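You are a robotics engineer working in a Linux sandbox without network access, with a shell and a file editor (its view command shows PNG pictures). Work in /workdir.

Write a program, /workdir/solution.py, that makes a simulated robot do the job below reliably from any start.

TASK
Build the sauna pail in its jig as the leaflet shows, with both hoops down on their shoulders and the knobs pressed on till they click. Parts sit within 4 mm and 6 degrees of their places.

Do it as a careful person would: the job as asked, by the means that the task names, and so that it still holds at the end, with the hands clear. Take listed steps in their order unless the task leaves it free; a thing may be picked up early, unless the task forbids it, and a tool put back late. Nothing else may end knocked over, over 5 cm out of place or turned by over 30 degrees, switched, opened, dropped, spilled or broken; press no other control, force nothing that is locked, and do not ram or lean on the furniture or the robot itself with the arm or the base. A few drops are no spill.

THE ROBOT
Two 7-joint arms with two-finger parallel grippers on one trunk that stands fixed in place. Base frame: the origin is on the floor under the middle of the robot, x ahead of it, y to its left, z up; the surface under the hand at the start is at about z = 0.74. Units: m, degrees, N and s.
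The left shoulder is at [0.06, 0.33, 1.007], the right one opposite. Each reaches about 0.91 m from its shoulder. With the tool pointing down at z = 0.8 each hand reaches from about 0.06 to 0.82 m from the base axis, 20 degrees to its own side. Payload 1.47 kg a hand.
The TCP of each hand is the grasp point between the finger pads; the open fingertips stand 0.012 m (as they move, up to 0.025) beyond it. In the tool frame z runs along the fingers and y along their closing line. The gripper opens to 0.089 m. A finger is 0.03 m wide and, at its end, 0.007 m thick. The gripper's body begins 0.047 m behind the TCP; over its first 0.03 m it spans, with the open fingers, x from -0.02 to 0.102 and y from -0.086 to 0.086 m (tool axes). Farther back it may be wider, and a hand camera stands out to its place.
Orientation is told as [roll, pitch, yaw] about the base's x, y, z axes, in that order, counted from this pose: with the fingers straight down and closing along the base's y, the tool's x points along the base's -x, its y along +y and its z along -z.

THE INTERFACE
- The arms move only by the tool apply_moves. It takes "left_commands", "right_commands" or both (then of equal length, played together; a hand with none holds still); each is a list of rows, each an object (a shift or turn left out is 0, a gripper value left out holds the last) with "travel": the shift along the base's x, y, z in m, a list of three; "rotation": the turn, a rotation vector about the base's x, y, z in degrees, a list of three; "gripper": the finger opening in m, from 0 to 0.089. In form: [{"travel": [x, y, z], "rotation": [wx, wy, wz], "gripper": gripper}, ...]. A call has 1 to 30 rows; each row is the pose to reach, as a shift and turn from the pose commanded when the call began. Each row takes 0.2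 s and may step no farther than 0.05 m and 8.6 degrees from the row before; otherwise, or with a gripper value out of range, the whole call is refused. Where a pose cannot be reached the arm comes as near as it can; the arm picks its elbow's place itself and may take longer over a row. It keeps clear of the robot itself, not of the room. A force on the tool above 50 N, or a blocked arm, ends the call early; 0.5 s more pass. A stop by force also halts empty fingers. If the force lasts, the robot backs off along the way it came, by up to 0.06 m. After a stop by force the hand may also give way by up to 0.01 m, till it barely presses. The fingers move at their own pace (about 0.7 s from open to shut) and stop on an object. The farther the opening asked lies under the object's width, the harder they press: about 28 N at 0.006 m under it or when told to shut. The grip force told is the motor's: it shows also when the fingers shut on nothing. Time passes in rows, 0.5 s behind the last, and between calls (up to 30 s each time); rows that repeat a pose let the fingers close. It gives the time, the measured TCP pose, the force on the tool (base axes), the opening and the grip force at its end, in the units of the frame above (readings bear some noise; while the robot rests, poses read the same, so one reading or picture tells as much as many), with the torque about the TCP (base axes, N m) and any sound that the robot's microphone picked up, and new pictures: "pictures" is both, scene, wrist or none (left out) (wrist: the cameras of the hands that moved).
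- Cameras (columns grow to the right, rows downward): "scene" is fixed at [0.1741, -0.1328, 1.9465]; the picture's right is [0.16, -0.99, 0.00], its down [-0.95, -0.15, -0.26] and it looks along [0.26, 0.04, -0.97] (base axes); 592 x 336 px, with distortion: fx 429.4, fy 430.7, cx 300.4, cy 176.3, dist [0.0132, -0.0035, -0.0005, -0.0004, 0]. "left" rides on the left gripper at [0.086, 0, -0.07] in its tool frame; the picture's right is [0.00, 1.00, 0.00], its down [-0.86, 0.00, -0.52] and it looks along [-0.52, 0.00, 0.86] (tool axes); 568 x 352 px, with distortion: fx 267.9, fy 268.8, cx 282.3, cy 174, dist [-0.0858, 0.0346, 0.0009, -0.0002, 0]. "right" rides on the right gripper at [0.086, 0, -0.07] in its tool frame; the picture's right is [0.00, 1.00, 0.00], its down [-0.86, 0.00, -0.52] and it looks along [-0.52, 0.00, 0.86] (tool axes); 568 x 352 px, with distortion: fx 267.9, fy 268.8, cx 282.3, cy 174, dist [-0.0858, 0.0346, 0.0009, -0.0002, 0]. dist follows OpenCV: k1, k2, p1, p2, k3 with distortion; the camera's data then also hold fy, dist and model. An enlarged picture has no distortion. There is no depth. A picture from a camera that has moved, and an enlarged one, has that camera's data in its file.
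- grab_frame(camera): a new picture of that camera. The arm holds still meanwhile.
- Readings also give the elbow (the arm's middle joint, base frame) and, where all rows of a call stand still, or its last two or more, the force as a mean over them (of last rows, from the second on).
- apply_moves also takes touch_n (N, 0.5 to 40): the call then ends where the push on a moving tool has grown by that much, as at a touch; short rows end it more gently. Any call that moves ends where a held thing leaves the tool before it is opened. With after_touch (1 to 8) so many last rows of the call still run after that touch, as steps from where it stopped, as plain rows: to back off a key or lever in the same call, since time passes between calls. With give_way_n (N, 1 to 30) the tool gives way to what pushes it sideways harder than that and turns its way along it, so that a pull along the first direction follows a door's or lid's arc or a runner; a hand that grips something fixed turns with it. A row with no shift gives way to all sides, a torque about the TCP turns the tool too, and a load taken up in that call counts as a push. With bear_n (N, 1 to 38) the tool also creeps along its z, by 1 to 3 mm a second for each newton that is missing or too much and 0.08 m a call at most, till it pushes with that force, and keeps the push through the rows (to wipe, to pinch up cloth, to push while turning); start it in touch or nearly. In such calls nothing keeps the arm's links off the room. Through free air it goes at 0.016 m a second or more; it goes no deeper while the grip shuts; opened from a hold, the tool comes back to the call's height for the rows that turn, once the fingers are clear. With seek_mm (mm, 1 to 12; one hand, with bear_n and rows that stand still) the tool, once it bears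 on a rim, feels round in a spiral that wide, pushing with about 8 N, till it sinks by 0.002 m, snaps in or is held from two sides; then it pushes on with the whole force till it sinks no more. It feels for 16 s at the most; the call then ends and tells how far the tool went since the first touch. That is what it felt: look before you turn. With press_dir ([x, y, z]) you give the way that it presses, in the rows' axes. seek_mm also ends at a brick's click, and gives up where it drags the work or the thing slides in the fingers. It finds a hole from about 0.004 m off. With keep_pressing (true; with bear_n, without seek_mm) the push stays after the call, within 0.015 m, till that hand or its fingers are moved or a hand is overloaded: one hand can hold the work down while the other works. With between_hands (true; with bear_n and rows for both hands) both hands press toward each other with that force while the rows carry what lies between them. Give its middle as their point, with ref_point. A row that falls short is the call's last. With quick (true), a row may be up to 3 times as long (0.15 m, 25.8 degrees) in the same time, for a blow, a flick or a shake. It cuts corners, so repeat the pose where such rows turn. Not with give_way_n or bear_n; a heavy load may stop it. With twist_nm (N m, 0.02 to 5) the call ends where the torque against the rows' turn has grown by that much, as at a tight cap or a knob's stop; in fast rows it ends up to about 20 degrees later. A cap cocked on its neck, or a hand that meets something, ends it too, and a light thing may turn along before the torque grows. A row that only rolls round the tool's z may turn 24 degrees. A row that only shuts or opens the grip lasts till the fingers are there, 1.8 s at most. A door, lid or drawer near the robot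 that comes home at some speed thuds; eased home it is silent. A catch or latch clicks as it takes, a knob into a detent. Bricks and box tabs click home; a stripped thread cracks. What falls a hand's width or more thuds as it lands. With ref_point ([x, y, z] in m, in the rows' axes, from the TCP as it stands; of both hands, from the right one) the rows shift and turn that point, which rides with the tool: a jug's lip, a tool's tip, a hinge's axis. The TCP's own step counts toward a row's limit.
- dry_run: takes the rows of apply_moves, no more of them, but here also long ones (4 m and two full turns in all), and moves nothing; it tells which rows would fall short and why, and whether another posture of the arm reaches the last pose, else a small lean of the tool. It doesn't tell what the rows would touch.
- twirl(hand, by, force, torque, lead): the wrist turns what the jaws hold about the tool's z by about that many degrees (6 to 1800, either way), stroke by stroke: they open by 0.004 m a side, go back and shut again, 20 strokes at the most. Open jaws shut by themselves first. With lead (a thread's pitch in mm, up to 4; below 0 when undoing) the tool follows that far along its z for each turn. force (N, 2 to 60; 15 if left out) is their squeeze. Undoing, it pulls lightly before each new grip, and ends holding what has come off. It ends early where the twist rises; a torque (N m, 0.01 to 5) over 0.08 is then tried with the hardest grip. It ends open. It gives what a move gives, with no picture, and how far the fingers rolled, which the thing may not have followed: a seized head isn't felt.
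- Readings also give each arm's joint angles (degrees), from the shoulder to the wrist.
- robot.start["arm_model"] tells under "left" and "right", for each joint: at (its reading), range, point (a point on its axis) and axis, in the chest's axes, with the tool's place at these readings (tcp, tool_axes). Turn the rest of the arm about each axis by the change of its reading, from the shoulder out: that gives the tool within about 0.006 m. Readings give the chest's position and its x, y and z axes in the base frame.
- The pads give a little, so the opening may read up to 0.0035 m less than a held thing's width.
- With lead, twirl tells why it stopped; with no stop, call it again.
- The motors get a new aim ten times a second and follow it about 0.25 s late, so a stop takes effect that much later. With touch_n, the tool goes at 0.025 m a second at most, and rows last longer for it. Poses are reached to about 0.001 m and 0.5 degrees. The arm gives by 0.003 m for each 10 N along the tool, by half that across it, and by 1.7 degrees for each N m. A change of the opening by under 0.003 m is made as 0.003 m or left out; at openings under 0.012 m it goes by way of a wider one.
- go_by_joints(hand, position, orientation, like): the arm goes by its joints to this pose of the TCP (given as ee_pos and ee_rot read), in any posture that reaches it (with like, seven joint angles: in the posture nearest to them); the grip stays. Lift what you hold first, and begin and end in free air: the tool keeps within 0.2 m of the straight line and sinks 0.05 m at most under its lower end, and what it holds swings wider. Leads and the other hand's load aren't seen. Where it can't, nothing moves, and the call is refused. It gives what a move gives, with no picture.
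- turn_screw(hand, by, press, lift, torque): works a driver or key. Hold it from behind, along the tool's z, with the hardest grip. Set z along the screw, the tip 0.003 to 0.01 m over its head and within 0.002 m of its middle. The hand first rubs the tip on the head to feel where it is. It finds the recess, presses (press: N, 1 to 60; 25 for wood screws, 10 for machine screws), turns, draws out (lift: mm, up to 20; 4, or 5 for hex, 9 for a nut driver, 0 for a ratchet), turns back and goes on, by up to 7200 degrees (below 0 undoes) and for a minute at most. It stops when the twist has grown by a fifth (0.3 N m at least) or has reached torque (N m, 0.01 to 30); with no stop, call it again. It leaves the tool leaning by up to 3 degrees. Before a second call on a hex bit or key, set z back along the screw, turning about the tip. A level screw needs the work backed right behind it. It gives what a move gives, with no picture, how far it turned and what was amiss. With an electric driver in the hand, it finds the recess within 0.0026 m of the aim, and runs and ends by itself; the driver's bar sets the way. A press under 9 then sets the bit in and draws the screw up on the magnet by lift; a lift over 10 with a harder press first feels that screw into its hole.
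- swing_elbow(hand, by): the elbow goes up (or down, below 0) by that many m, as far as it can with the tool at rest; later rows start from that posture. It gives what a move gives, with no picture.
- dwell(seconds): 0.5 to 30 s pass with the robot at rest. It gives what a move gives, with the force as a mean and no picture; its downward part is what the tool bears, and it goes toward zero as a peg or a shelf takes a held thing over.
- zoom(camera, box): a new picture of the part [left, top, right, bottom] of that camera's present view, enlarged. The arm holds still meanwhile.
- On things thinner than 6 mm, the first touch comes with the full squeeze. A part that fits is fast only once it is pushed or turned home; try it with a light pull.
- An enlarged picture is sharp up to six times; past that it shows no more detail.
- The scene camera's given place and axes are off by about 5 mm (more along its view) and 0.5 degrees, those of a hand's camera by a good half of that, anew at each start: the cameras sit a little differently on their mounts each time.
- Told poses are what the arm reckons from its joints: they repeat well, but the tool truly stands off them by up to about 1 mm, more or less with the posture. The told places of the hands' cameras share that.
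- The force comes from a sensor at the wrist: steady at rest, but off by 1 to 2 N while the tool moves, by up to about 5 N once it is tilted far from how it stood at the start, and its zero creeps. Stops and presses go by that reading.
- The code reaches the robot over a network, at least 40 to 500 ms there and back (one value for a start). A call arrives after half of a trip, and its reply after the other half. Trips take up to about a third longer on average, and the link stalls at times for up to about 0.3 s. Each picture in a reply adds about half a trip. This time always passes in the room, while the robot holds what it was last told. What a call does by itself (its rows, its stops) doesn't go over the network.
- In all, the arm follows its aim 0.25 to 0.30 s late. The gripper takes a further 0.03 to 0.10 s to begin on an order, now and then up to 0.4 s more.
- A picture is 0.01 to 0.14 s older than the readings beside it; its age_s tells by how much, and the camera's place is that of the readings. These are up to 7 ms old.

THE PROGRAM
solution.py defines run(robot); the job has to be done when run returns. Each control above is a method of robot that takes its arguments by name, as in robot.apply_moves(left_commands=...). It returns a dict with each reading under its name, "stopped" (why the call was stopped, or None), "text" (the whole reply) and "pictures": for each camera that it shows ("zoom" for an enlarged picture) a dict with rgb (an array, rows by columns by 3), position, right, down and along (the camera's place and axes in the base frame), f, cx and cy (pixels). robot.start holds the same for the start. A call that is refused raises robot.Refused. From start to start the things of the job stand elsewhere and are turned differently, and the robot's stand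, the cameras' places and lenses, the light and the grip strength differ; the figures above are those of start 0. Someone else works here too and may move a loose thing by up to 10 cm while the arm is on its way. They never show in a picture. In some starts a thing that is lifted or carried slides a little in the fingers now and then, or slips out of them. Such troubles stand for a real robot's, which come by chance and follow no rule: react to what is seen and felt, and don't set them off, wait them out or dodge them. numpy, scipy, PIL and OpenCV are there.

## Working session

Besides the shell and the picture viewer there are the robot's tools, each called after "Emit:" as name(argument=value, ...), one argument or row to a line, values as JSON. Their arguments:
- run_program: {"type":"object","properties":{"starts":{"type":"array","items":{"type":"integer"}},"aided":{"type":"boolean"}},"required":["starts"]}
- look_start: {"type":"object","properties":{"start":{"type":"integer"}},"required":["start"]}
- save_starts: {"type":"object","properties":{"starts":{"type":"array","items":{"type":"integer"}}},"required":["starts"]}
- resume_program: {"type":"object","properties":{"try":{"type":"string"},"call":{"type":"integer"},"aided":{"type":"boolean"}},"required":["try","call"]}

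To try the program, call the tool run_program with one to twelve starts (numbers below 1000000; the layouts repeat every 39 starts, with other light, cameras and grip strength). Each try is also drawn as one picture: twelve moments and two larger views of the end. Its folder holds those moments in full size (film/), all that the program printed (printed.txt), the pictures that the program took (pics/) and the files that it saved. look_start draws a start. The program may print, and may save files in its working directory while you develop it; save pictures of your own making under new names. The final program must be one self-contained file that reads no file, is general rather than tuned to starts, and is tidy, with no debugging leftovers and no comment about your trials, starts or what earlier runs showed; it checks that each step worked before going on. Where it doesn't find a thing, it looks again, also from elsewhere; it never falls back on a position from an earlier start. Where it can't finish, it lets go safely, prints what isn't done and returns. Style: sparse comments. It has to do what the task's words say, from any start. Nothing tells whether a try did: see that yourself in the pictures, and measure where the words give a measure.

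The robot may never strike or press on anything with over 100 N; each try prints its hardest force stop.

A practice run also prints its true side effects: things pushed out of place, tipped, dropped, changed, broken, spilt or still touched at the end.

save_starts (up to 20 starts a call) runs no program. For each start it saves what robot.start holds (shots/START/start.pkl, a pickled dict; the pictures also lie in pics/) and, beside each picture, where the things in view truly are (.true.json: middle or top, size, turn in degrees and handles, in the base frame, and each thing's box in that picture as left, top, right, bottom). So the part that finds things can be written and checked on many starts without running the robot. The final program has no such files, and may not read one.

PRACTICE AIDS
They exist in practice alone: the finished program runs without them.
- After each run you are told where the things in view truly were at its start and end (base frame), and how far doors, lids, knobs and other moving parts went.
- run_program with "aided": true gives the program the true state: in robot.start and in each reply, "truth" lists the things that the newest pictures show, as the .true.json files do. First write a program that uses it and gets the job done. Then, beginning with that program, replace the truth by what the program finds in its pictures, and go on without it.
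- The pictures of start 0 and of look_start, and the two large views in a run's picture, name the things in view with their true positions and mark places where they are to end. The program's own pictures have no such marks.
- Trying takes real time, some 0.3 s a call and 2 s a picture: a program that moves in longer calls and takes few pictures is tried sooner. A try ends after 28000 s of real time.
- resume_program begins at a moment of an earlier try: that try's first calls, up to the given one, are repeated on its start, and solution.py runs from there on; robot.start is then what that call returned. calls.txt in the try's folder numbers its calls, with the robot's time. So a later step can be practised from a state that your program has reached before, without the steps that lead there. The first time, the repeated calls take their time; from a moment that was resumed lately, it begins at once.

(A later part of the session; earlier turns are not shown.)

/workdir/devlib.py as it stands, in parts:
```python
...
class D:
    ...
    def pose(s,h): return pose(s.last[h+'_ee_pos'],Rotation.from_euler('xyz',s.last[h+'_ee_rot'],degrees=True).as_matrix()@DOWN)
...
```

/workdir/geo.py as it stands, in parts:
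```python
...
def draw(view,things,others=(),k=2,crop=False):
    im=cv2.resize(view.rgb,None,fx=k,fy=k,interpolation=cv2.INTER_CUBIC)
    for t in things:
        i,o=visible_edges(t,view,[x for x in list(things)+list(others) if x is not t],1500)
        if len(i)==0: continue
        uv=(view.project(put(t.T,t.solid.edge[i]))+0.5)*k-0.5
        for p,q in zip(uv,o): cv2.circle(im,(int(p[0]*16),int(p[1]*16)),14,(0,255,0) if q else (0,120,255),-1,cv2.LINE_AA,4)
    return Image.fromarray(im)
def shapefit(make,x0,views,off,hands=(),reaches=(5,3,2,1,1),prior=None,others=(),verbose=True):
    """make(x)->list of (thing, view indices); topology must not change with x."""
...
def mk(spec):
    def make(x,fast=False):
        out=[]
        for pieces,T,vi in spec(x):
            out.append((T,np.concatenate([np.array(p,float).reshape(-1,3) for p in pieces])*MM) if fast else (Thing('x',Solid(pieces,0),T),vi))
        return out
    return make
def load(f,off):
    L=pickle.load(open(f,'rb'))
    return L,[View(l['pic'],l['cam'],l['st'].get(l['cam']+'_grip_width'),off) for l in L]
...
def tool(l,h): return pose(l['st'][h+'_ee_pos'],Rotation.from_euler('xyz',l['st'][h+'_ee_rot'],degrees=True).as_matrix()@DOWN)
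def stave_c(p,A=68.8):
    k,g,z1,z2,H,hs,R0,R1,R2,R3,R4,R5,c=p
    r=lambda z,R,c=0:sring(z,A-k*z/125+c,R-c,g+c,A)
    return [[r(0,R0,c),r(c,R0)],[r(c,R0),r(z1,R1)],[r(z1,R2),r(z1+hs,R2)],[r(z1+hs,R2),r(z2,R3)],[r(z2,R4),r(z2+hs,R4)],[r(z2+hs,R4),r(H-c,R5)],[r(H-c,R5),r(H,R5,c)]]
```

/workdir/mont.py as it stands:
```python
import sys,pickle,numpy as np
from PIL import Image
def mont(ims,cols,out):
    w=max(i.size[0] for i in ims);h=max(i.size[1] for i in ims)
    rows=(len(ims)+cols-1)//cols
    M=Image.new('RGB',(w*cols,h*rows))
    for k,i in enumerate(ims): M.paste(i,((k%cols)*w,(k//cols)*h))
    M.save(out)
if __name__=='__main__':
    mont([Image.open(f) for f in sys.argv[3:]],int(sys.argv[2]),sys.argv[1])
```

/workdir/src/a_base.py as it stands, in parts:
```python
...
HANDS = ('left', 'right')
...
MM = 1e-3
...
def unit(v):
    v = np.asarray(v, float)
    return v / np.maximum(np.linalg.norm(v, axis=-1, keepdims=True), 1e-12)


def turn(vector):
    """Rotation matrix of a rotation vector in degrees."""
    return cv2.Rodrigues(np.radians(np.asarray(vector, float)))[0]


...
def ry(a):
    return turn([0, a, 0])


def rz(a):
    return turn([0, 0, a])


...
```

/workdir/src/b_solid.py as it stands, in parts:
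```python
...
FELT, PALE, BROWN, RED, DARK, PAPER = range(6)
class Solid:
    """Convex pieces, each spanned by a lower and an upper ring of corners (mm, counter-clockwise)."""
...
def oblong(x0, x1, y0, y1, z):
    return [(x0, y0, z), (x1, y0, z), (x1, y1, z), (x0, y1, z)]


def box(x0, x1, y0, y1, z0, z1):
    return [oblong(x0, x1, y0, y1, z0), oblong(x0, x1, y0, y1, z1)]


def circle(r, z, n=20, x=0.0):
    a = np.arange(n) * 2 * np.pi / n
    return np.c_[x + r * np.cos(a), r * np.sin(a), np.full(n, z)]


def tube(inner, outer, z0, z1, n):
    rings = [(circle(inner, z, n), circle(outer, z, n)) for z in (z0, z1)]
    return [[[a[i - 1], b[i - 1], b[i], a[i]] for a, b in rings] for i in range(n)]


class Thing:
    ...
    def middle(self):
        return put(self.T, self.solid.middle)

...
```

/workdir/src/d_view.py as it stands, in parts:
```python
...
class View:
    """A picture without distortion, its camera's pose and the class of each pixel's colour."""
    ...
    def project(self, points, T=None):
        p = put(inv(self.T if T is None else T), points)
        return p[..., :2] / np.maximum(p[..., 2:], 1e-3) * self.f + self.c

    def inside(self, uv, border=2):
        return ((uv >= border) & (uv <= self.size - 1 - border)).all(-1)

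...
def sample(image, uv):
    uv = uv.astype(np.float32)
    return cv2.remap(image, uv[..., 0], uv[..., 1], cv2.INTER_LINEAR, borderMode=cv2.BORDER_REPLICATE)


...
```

View /workdir/v/a.png

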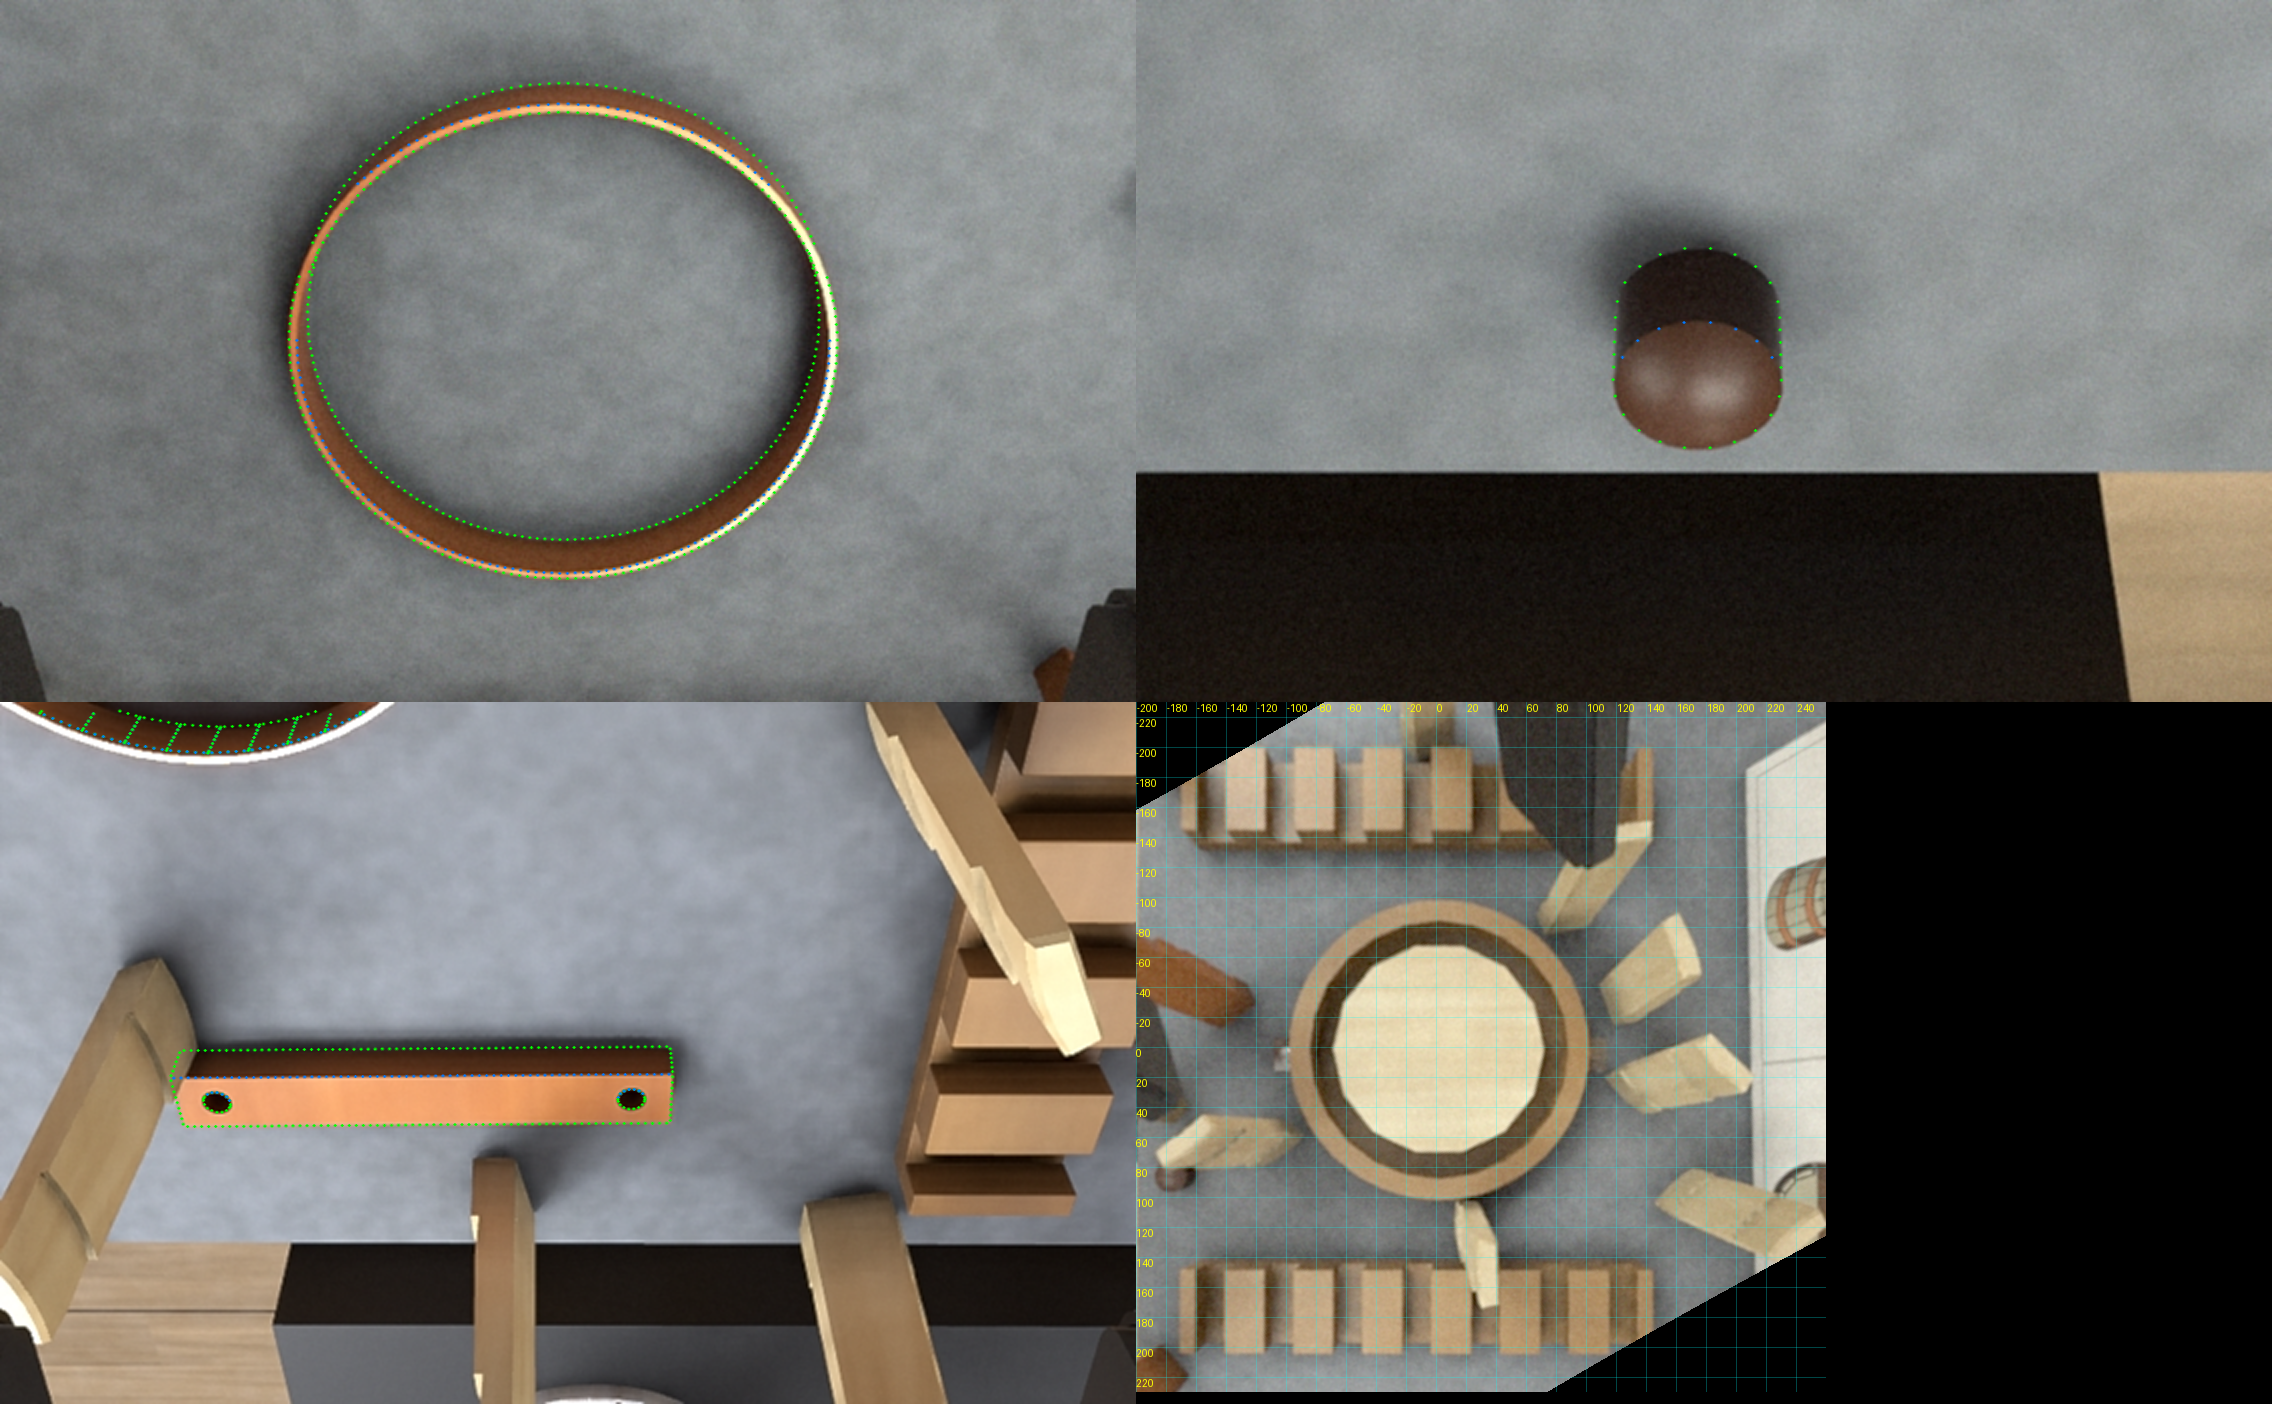

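```bash
cd /workdir; cat >> geo.py <<'E'
def rack_p(p):
    xc,pitch,slot,end,y0,y1,zf,zt=p
    out=[]
    for s in (-1,1):
        a,b=sorted((s*y0,s*y1));c=xc+pitch*np.arange(-3,4)
        xs=np.r_[c[0]-slot/2-end,np.c_[c-slot/2,c+slot/2].ravel(),c[-1]+slot/2+end]
        out+=[box(xs[0],xs[-1],a,b,0,zf)]+[box(xs[i],xs[i+1],a,b,zf,zt) for i in range(0,16,2)]
    return out
def tall_p(q):
    z3,H,xa,xb,w0,xc,xd,w1,xp,rp=q
    return stave_c([3.5,0.2,30,95,125,18.5,86,85,82.45,79.75,77.25,75.8,1.5])+[[oblong(xa,xb,-w0,w0,125),oblong(xc,xd,-w1,w1,z3)],[circle(rp,z3,16,xp),circle(rp,H-1.5,16,xp)],[circle(rp,H-1.5,16,xp),circle(rp-1.5,H,16,xp)]]
E
python - <<'E'
exec(open('geo.py').read())
off=pickle.load(open('off3b.pkl','rb'))
L,V=load('runs/007_start3/log.pkl',off)
J=pose([0.43027,0.01947,0.74],rz(0.1))
ims=[]
def spec(x): return [(rack_p(x),J,[0,2,3,4,5,6,7,8,10,12,13])]
m=mk(spec);x=shapefit(m,[-13,46,19,10,147,201,10,30],V,off,[],reaches=(4,3,2,1.5,1));ims+=[draw(V[i],[t for t,_ in m(x)]) for i in (13,7)]
groups=[(29,30,31),(33,34,35),(37,38,39),(41,42,43),(45,46,47)]
q0=[176,199,-2.5,5.5,13.5,-3.5,6.3,11,1.2,4]
def spec(x):
    out=[]
    for n,g in enumerate(groups):
        e=x[10+6*n:16+6*n]
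        T=tool(L[g[0]],'right')@pose(np.array([0,-1,210])*MM,np.array([[0,-1,0],[-1,0,0],[0,0,-1.]]).T@ry(0))
        T=pose(T[:3,3]+e[:3]*MM,turn(e[3:]*.3)@T[:3,:3])
        out.append((tall_p(x[:10]),T,g))
    return out
m=mk(spec)
x0=np.r_[q0,np.zeros(30)]
pr=np.r_[[.1]*10,[.05]*30]
pr0=pr.copy();pr0[:10]=30
x=shapefit(m,x0,V,off,[],reaches=(4,3,2,1.5),prior=pr0,verbose=False)
x=shapefit(m,x,V,off,[],reaches=(1.5,1,.7),prior=pr)
th=m(x)
mont([draw(V[i],[t],k=1).crop((200,0,380,352)) for t,g in th for i in g],15,'v/b.png')
ims+=[Image.fromarray(V[i].rgb).resize((1136,704)) for i in (0,10)]
mont(ims,2,'v/a.png')
E
```

```text
4 0.3 [-14.72, 46.31, 19.17, 10.12, 148.15, 203.85, 11.02, 27.59]
3 0.241 [-14.81, 46.33, 19.22, 10.18, 148.23, 204.21, 11.04, 27.47]
2 0.229 [-14.8, 46.33, 19.21, 10.22, 148.23, 204.24, 11.07, 27.46]
1.5 0.226 [-14.79, 46.33, 19.23, 10.19, 148.24, 204.24, 11.05, 27.47]
1 0.214 [-14.78, 46.34, 19.21, 10.22, 148.25, 204.27, 11.06, 27.47]
1.5 0.103 [175.44, 199.37, -2.51, 5.74, 13.64, -4.24, 5.46, 11.04, 0.78, 3.98, 2.01, -5.49, -1.53, -7.75, -0.7, 1.75, 0.69, -2.16, -0.38, 1.65, -0.19, -0.24, -0.86, -3.53, -0.51, -0.99, 0.04, 3.89, -2.86, -1.65, -0.21, 1.12, 0.85, -3.1, -3.05, -0.4, 0.14, 1.28, 0.81, -1.47]
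1 0.084 [175.33, 199.3, -2.4, 4.93, 13.66, -4.22, 5.58, 11.06, 0.79, 3.99, 1.98, -5.05, -1.43, -6.87, -0.53, 1.87, 0.73, -2.35, -0.45, 0.86, -0.27, -0.03, -0.86, -3.56, -0.52, -0.93, 0.07, 3.98, -2.9, -1.85, -0.29, 0.69, 0.98, -3.19, -3.09, -0.39, 0.18, 1.17, 0.85, -2.9]
0.7 0.073 [175.09, 199.17, -2.44, 4.73, 13.59, -4.23, 5.63, 11.07, 0.76, 3.99, 1.98, -5.24, -1.45, -7.39, -0.47, 2.0, 0.76, -2.03, -0.35, 0.58, -0.34, 0.24, -0.77, -3.18, -0.39, -0.79, -0.02, 5.42, -2.93, -1.84, -0.28, 0.32, 1.05, -3.4, -3.07, -0.34, 0.2, 0.88, 0.86, -1.43]
```

View /workdir/v/a.png

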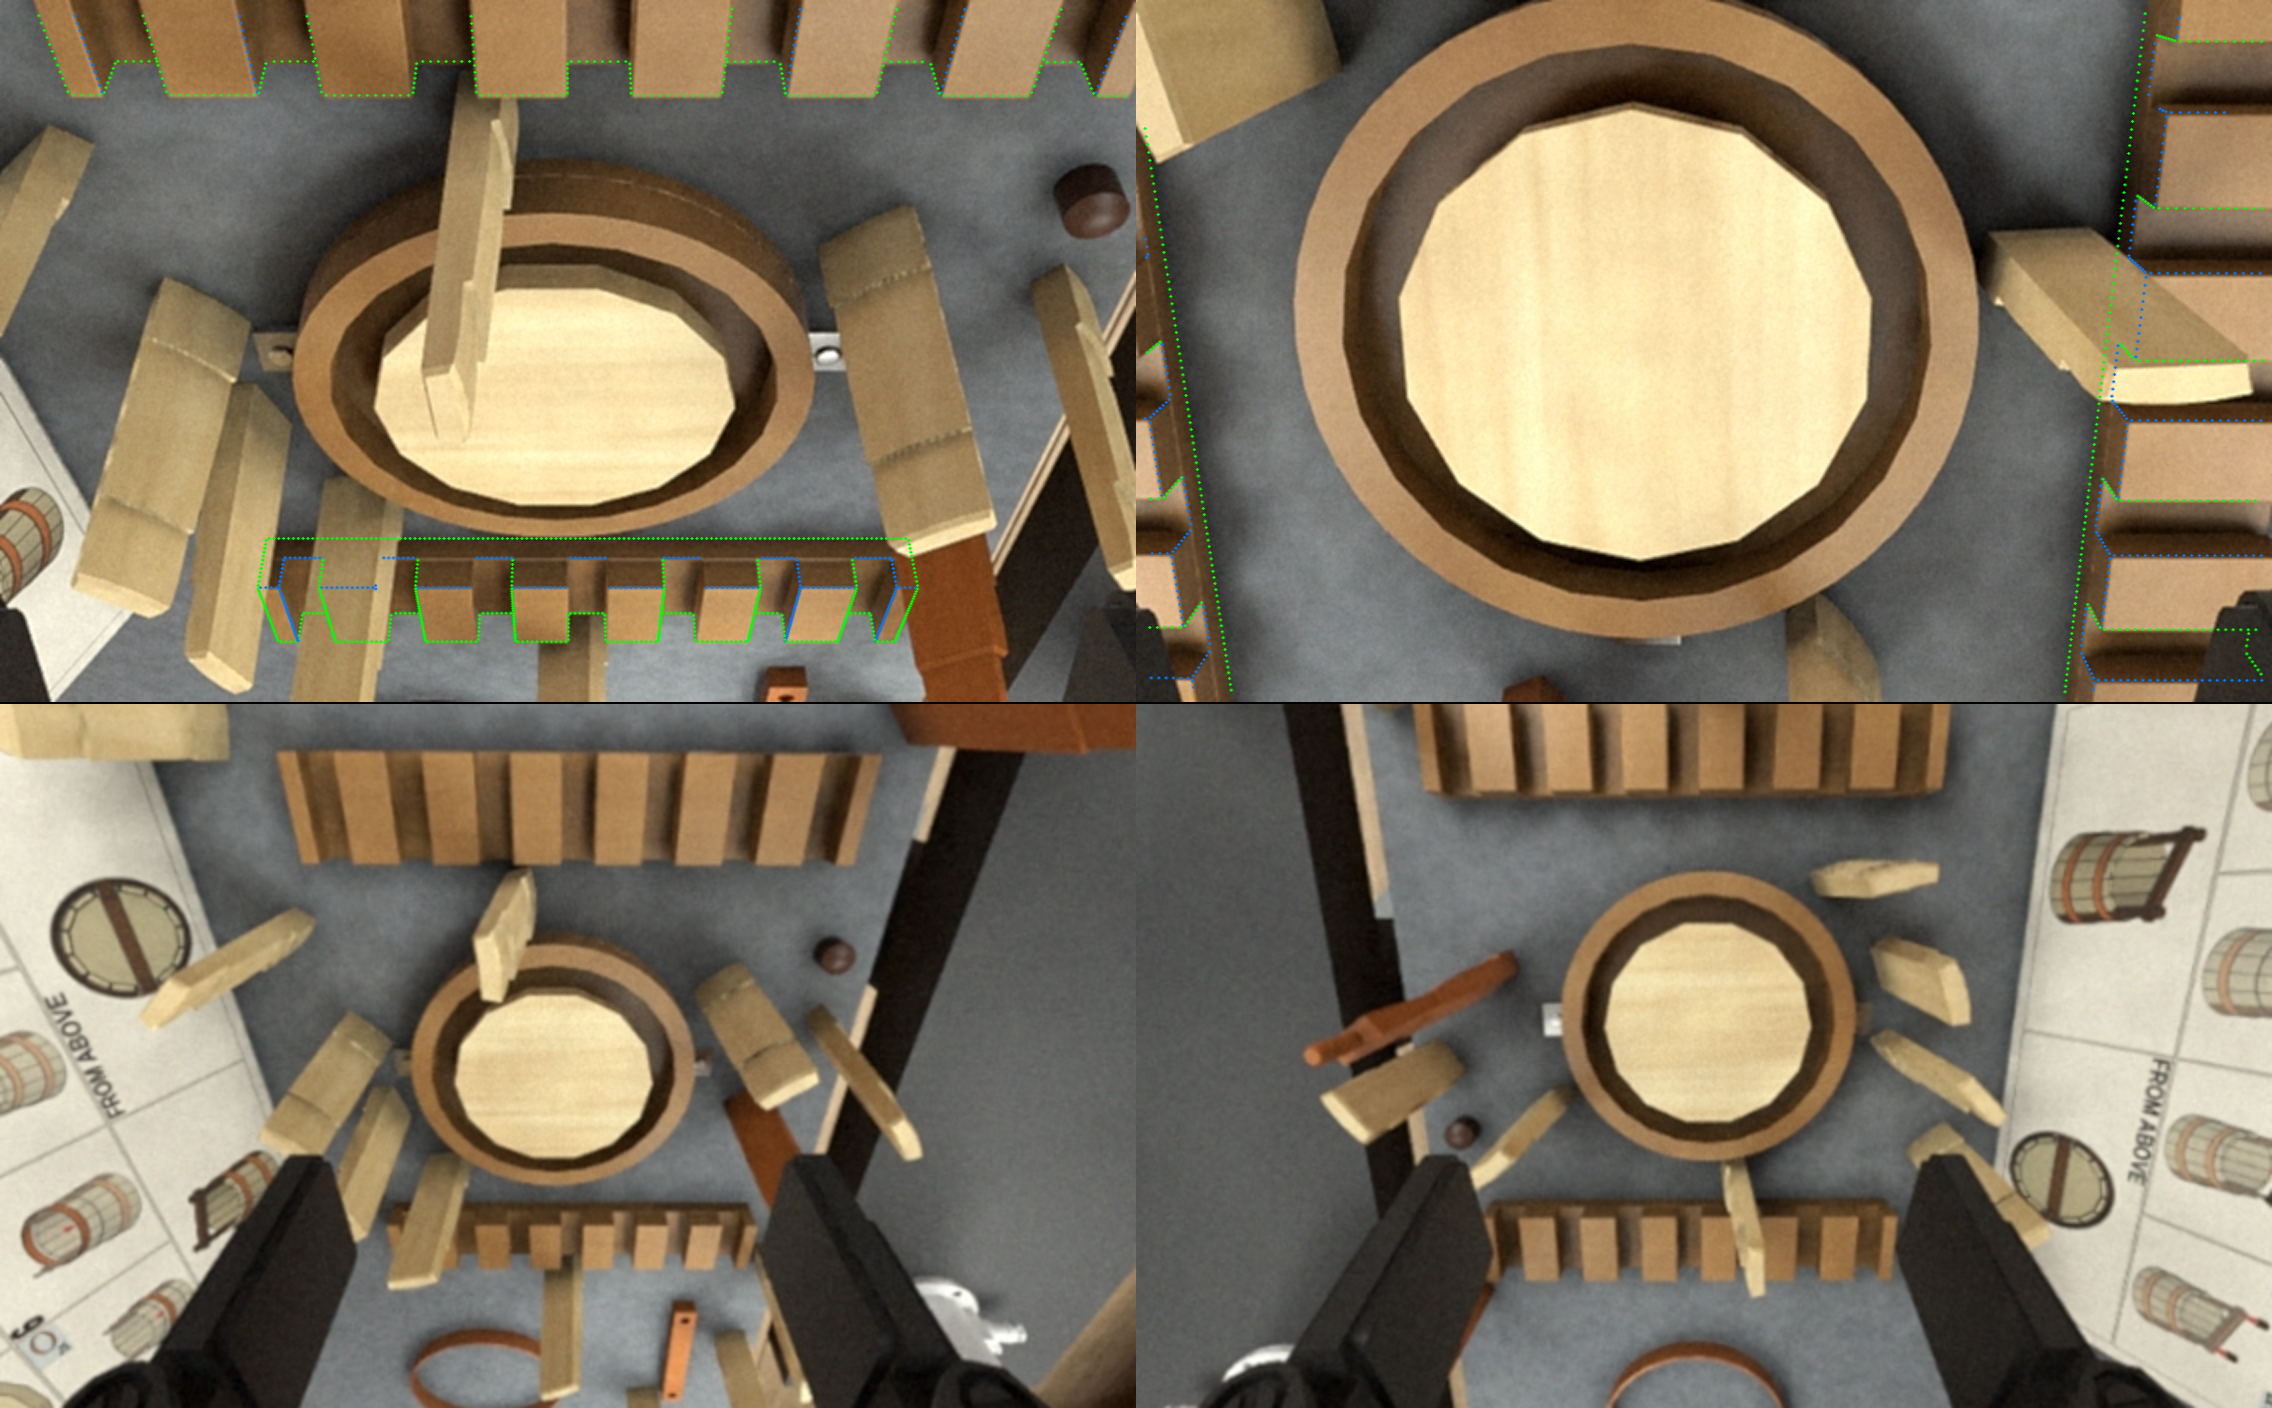

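View /workdir/v/b.png

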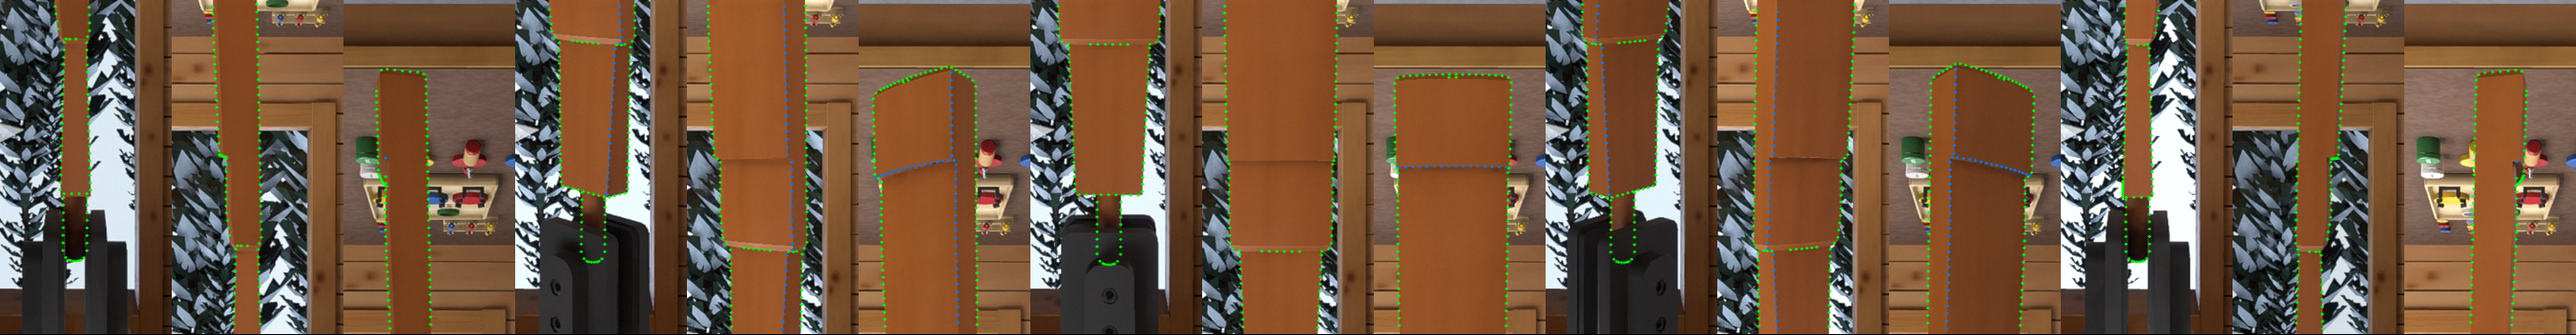

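```bash
cd /workdir; cat > src/c_parts.py <<'E'


# ---------------------------------------------------------------- the kit, in mm

APOTHEM = 68.7      # pail's axis to a stave's inner face, at its foot
LEAN = 1.6          # degrees by which the inner face leans inward
GROOVE_FLOOR = 10.0
RACK_FLOOR = 10.0
SHORT_HEIGHT, NECK_TOP, TALL_HEIGHT = 125.0, 175.0, 199.0
PEG_X = 0.7
SHOULDER = {'wide': 30.0, 'narrow': 95.0}
HOOP_RADIUS = {'wide': 84.85, 'narrow': 79.35}
HOOP_HEIGHT, BAR_HEIGHT, KNOB_HEIGHT = 17.0, 14.0, 18.0
RACK_SLOTS = -14.8 + 46.33 * np.arange(-3, 4)
RACK_Y = 176.2


def stave_pieces():
    """The origin is the middle of the inner face's lower edge; x points out of the pail."""
    def ring(z, thickness, chamfer=0.0):
        inner = APOTHEM - z * np.tan(np.radians(LEAN)) + chamfer
        outer, half = APOTHEM + thickness - chamfer, np.pi / 14
        y = inner * np.tan(half) - 0.2 - chamfer
        arc = np.linspace(-1, 1, 5) * (half - (0.2 + chamfer) / outer)
        return [(inner - APOTHEM, y, z), (inner - APOTHEM, -y, z)] + \
               [(outer * np.cos(a) - APOTHEM, outer * np.sin(a), z) for a in arc]
    return [[ring(0.4, 17.1), ring(30, 16.2)], [ring(30, 13.65), ring(48.5, 13.65)],
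            [ring(48.5, 13.65), ring(95, 10.95)], [ring(95, 8.45), ring(113.5, 8.45)],
            [ring(113.5, 8.45), ring(124.6, 6.8, 0.2)]]


def rack_pieces(side):
    y0, y1 = sorted((side * (RACK_Y - 28), side * (RACK_Y + 28)))
    x = np.r_[RACK_SLOTS[0] - 19.8, np.c_[RACK_SLOTS - 9.6, RACK_SLOTS + 9.6].ravel(), RACK_SLOTS[-1] + 19.8]
    return [box(x[0], x[-1], y0, y1, 0, RACK_FLOOR)] + \
           [box(a, b, y0, y1, RACK_FLOOR, 26.6) for a, b in x.reshape(-1, 2)]


SOLIDS = {
    'short': Solid(stave_pieces(), PALE),
    'tall': Solid(stave_pieces() + [[oblong(-2.4, 4.8, -13.6, 13.6, 124.6), oblong(-4.2, 5.6, -11, 11, NECK_TOP)],
                                    [circle(4, NECK_TOP, 12, PEG_X), circle(3.9, TALL_HEIGHT - 0.4, 12, PEG_X)]], RED),
    'wide': Solid(tube(83.75, 86.0, 0, HOOP_HEIGHT, 40), RED, 5),
    'narrow': Solid(tube(78.25, 80.5, 0, HOOP_HEIGHT, 40), RED, 5),
    'bar': Solid([box(-83, 83, -11, 11, 0, BAR_HEIGHT)], RED),
    'knob': Solid([[circle(11, 0), circle(11, 15)], [circle(11, 15), circle(5, KNOB_HEIGHT)]], DARK, 2.5),
    'base': Solid([[circle(70, 20, 14), circle(70, 31.6, 14)]], PALE),
    'rim': Solid(tube(86.5, 101.2, 0, 27.6, 28), BROWN, 5),
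    'floor': Solid([[circle(87, 0, 28), circle(87, GROOVE_FLOOR, 28)], box(-120, 120, -11, 11, 0, 5)], BROWN, 8),
    'left rack': Solid(rack_pieces(1), BROWN, 5),
    'right rack': Solid(rack_pieces(-1), BROWN, 5),
}
E
cat >> geo.py <<'E'
exec(open('src/c_parts.py').read())
import json
def truth(s):
    T={}
    for c in ('scene','left','right'):
        for t in json.load(open(f'shots/{s}/pics/000_{c}.true.json'))['things']: T[(t['name'],tuple(t['centre']))]=t
    return list(T.values())
KIND={'short pale stave':'short','tall brown stave':'tall','wide copper hoop':'wide','narrow copper hoop':'narrow','pail handle bar':'bar','handle knob':'knob'}
def tthing(t):
    k=KIND[t['name']];S=SOLIDS[k]
    return Thing(k,S,pose([*t['centre'][:2],0.74],rz(t['yaw']))@pose([-S.middle[0],0,0]))
E
python - <<'E'
exec(open('geo.py').read())
off={h:np.eye(4) for h in HANDS}
g=0.002;X,Y=np.meshgrid(np.arange(0.2,0.85,g),np.arange(-0.4,0.4,g),indexing='ij')
r=np.hypot(*np.meshgrid(*[np.arange(-50,51)*2.]*2))
res={}
for s in range(39):
    d=pickle.load(open(f'shots/{s}/start.pkl','rb'))
    V=[View(d['pictures'][h],h,0.089,off) for h in HANDS]
    sc=0
    for v in V:
        uv=v.project(np.dstack([X,Y,X*0+0.771]));im=sample(v.tone[...,1],uv);ok=v.inside(uv).astype(np.float32)
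        f=lambda m:(cv2.filter2D(im*ok,-1,m.astype(np.float32)),cv2.filter2D(ok,-1,m.astype(np.float32))/m.sum(),m.sum())
        a,na,sa=f((r>56)&(r<66));b,nb,sb=f((r>72)&(r<84))
        sc=sc+(a/sa/(na+1e-3)-b/sb/(nb+1e-3))*np.minimum(na,nb)
    i=np.unravel_index(sc.argmax(),sc.shape)
    def spec(x):
        T=pose([x[0]*MM,x[1]*MM,0.74],rz(x[2]));return [([[circle(70,20,14),circle(70,31.6,14)]],T,[0,1]),(tube(86.5,101,0,27.6,28),T,[0,1]),(rack_p([-14.8,46.33,19.2,10.2,148.2,204.2,10,26.6]),T,[0,1])]
    x=shapefit(mk(spec),[X[i]/MM,Y[i]/MM,0],V,off,[],reaches=(6,3),verbose=False)
    res[s]=x
    P=np.array([t['centre'] for t in truth(s)])[:,:2]
    print(s,x.round(1),P.min(0),P.max(0),(P.min(0)-x[:2]*MM).round(2),(P.max(0)-x[:2]*MM).round(2))
pickle.dump(res,open('jigs.pkl','wb'))
E
```

```text
0 [ 5.273e+02 -7.990e+01 -4.000e-01] [ 0.342 -0.493] [0.713 0.319] [-0.19 -0.41] [0.19 0.4 ]
1 [ 4.820e+02 -1.297e+02  4.000e-01] [ 0.299 -0.476] [0.663 0.254] [-0.18 -0.35] [0.18 0.38]
2 [ 478.1 -132.3   -0. ] [ 0.303 -0.481] [0.659 0.286] [-0.18 -0.35] [0.18 0.42]
3 [ 4.275e+02  1.800e+01 -2.000e-01] [ 0.232 -0.346] [0.617 0.476] [-0.2  -0.36] [0.19 0.46]
4 [ 5.83e+02 -3.19e+01 -1.00e-01] [ 0.392 -0.455] [0.752 0.386] [-0.19 -0.42] [0.17 0.42]
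5 [430.8 -81.6   0. ] [ 0.24  -0.456] [0.602 0.323] [-0.19 -0.37] [0.17 0.4 ]
6 [ 4.816e+02 -7.920e+01  3.000e-01] [ 0.29  -0.491] [0.686 0.365] [-0.19 -0.41] [0.2  0.44]
7 [ 4.278e+02 -2.710e+01 -3.000e-01] [ 0.26  -0.476] [0.629 0.366] [-0.17 -0.45] [0.2  0.39]
8 [ 4.259e+02 -2.980e+01  2.000e-01] [ 0.244 -0.526] [0.589 0.316] [-0.18 -0.5 ] [0.16 0.35]
9 [ 5.286e+02 -2.670e+01  1.000e-01] [ 0.331 -0.476] [0.707 0.368] [-0.2  -0.45] [0.18 0.39]
10 [ 4.776e+02 -8.140e+01 -1.000e-01] [ 0.28  -0.498] [0.64  0.321] [-0.2  -0.42] [0.16 0.4 ]
11 [ 5.283e+02 -3.350e+01  2.000e-01] [ 0.35  -0.388] [0.72  0.316] [-0.18 -0.35] [0.19 0.35]
12 [ 4.268e+02 -1.331e+02  1.000e-01] [ 0.25  -0.557] [0.617 0.257] [-0.18 -0.42] [0.19 0.39]
13 [ 5.834e+02 -8.050e+01 -5.000e-01] [ 0.381 -0.535] [0.75  0.298] [-0.2  -0.45] [0.17 0.38]
14 [ 4.259e+02 -2.940e+01  3.000e-01] [ 0.234 -0.497] [0.612 0.339] [-0.19 -0.47] [0.19 0.37]
15 [ 430.2 -176.7    0.5] [ 0.23  -0.503] [0.661 0.187] [-0.2  -0.33] [0.23 0.36]
16 [580.6  18.5   1. ] [ 0.367 -0.317] [0.765 0.496] [-0.21 -0.34] [0.18 0.48]
17 [ 5.835e+02 -3.410e+01 -3.000e-01] [ 0.397 -0.481] [0.76  0.348] [-0.19 -0.45] [0.18 0.38]
18 [ 4.791e+02 -3.290e+01  2.000e-01] [ 0.294 -0.476] [0.681 0.357] [-0.19 -0.44] [0.2  0.39]
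19 [426.4 -80.8  -0.5] [ 0.226 -0.462] [0.622 0.304] [-0.2  -0.38] [0.2  0.38]
20 [429.9 -80.7   0. ] [ 0.228 -0.448] [0.621 0.316] [-0.2  -0.37] [0.19 0.4 ]
21 [ 4.815e+02 -8.350e+01 -3.000e-01] [ 0.262 -0.455] [0.676 0.332] [-0.22 -0.37] [0.19 0.42]
22 [ 4.79e+02 -8.12e+01  3.00e-01] [ 0.278 -0.503] [0.668 0.274] [-0.2  -0.42] [0.19 0.36]
23 [ 4.817e+02 -1.814e+02 -1.000e-01] [ 0.281 -0.632] [0.663 0.154] [-0.2  -0.45] [0.18 0.34]
24 [ 4.79e+02 -8.20e+01 -3.00e-01] [ 0.293 -0.558] [0.654 0.321] [-0.19 -0.48] [0.17 0.4 ]
25 [ 478.9 -130.8   -0. ] [ 0.279 -0.567] [0.641 0.267] [-0.2  -0.44] [0.16 0.4 ]
26 [ 5.768e+02 -1.271e+02 -2.000e-01] [ 0.387 -0.548] [0.773 0.278] [-0.19 -0.42] [0.2  0.41]
27 [ 5.298e+02 -1.796e+02  1.000e-01] [ 0.355 -0.639] [0.742 0.244] [-0.17 -0.46] [0.21 0.42]
28 [ 5.309e+02 -2.830e+01  2.000e-01] [ 0.332 -0.494] [0.711 0.404] [-0.2  -0.47] [0.18 0.43]
29 [ 5.322e+02 -2.830e+01  2.000e-01] [ 0.347 -0.475] [0.697 0.376] [-0.19 -0.45] [0.16 0.4 ]
30 [4.277e+02 2.030e+01 1.000e-01] [ 0.242 -0.448] [0.603 0.373] [-0.19 -0.47] [0.18 0.35]
31 [ 535.3 -126.9   -0. ] [ 0.337 -0.55 ] [0.695 0.312] [-0.2  -0.42] [0.16 0.44]
32 [ 4.303e+02 -1.280e+02 -4.000e-01] [ 0.227 -0.505] [0.607 0.302] [-0.2  -0.38] [0.18 0.43]
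33 [428.  -81.9   0. ] [ 0.23  -0.524] [0.679 0.28 ] [-0.2  -0.44] [0.25 0.36]
34 [ 4.78e+02 -2.76e+01  1.00e-01] [ 0.303 -0.434] [0.66  0.319] [-0.18 -0.41] [0.18 0.35]
35 [432.1 -79.2  -1. ] [ 0.232 -0.463] [0.62  0.301] [-0.2  -0.38] [0.19 0.38]
36 [ 5.289e+02 -8.300e+01 -1.000e-01] [ 0.328 -0.512] [0.697 0.248] [-0.2  -0.43] [0.17 0.33]
37 [ 4.278e+02 -1.799e+02  4.000e-01] [ 0.233 -0.61 ] [0.592 0.136] [-0.19 -0.43] [0.16 0.32]
38 [479.8  15.2   0. ] [ 0.278 -0.423] [0.697 0.397] [-0.2  -0.44] [0.22 0.38]
```

```bash
cd /workdir; python - <<'E'
exec(open('geo.py').read())
def P(f):
    p=json.load(open(f+'.json'));p['rgb']=np.array(Image.open(f+'.png').convert('RGB'));return p
off={h:np.eye(4) for h in ('left','right','scene')}
def ray(p,uv):
    K=np.array([[p['f'],0,p['cx']],[0,p['fy'],p['cy']],[0,0,1]]);x=cv2.undistortPoints(np.array([[uv]],float),K,np.array(p['dist'],float))[0,0]
    return np.array(p['position']),unit(np.array([p['right'],p['down'],p['along']]).T@[x[0],x[1],1])
def tri(obs):
    A=np.zeros((3,3));b=np.zeros(3)
    for p,uv in obs:
        o,r=ray(p,uv);Q=np.eye(3)-np.outer(r,r);A+=Q;b+=Q@o
    return (np.linalg.solve(A,b)-[0.4303,0.0195,0.74])/MM
a=P('runs/004_start3/pics/003_right');b=P('shots/3/pics/000_right');c=P('runs/004_start3/pics/007_scene')
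print(tri([(a,(184,36)),(b,(208,183)),(c,(395,181))]),tri([(a,(503,37)),(b,(412,181))]),tri([(a,(186,266)),(c,(459,86))]),tri([(a,(502,263)),(c,(360,26))]))
d=pickle.load(open('shots/3/start.pkl','rb'))
for h in HANDS:
    v=View(d['pictures'][h],h,0.089,off)
o,r=ray(c,(447,163));print((o+r*(0.74-o[2])/r[2]-[0.4303,0.0195,0.74])/MM)
for uv in [(592,240),(166,80),(318,335),(290,55)]:
    o,r=ray(c,uv);print((o+r*(0.74-o[2])/r[2]))
E
```

```text
[ 237.41133116 -200.39804985   -8.88674387] [257.01904701 258.73292623 -56.96936025] [ 376.48177296 -216.75073566  265.65843076] [383.23117244 218.94521812 260.69579585]
[ 429.41953845 -214.09066086    0.        ]
[ 0.964647   -0.57041234  0.74      ]
[0.24739819 0.68318237 0.74      ]
[ 0.26768623 -0.4702029   0.74      ]
[0.768708   0.65541583 0.74      ]
```

```bash
cd /workdir; python - <<'E'
exec(open('geo.py').read())
off=pickle.load(open('off3b.pkl','rb'))
L,V=load('runs/007_start3/log.pkl',off)
J=pose([0.43027,0.01947,0.741],rz(0.1))
def P(f):
    p=json.load(open(f+'.json'));p['rgb']=np.array(Image.open(f+'.png').convert('RGB'));return p
V+=[View(P('runs/004_start3/pics/003_right'),'right',0.089,off)]
def spec(x): return [([[oblong(x[0],x[0]+1,x[4],x[5],x[1]),oblong(x[2],x[2]+1,x[4],x[5],x[3])]],J,[0,2,4,6,8,10,12,52,74])]
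m=mk(spec);x=shapefit(m,[223,0,380,263,-213,213],V,off,[],reaches=(15,10,6,3,2))
mont([draw(V[i],[t for t,_ in m(x)],k=1) for i in (0,2,4,10,52,74)],3,'v/a.png')
E
```

```text
15 1.219 [224.11, 0.67, 376.5, 264.16, -218.02, 209.46]
10 1.024 [224.25, 0.59, 375.8, 264.35, -218.24, 209.62]
6 0.771 [224.38, 0.44, 375.13, 264.49, -218.44, 209.98]
3 0.471 [224.37, 0.37, 374.46, 264.66, -218.67, 210.09]
2 0.451 [224.38, 0.45, 374.35, 264.74, -218.73, 210.04]
```

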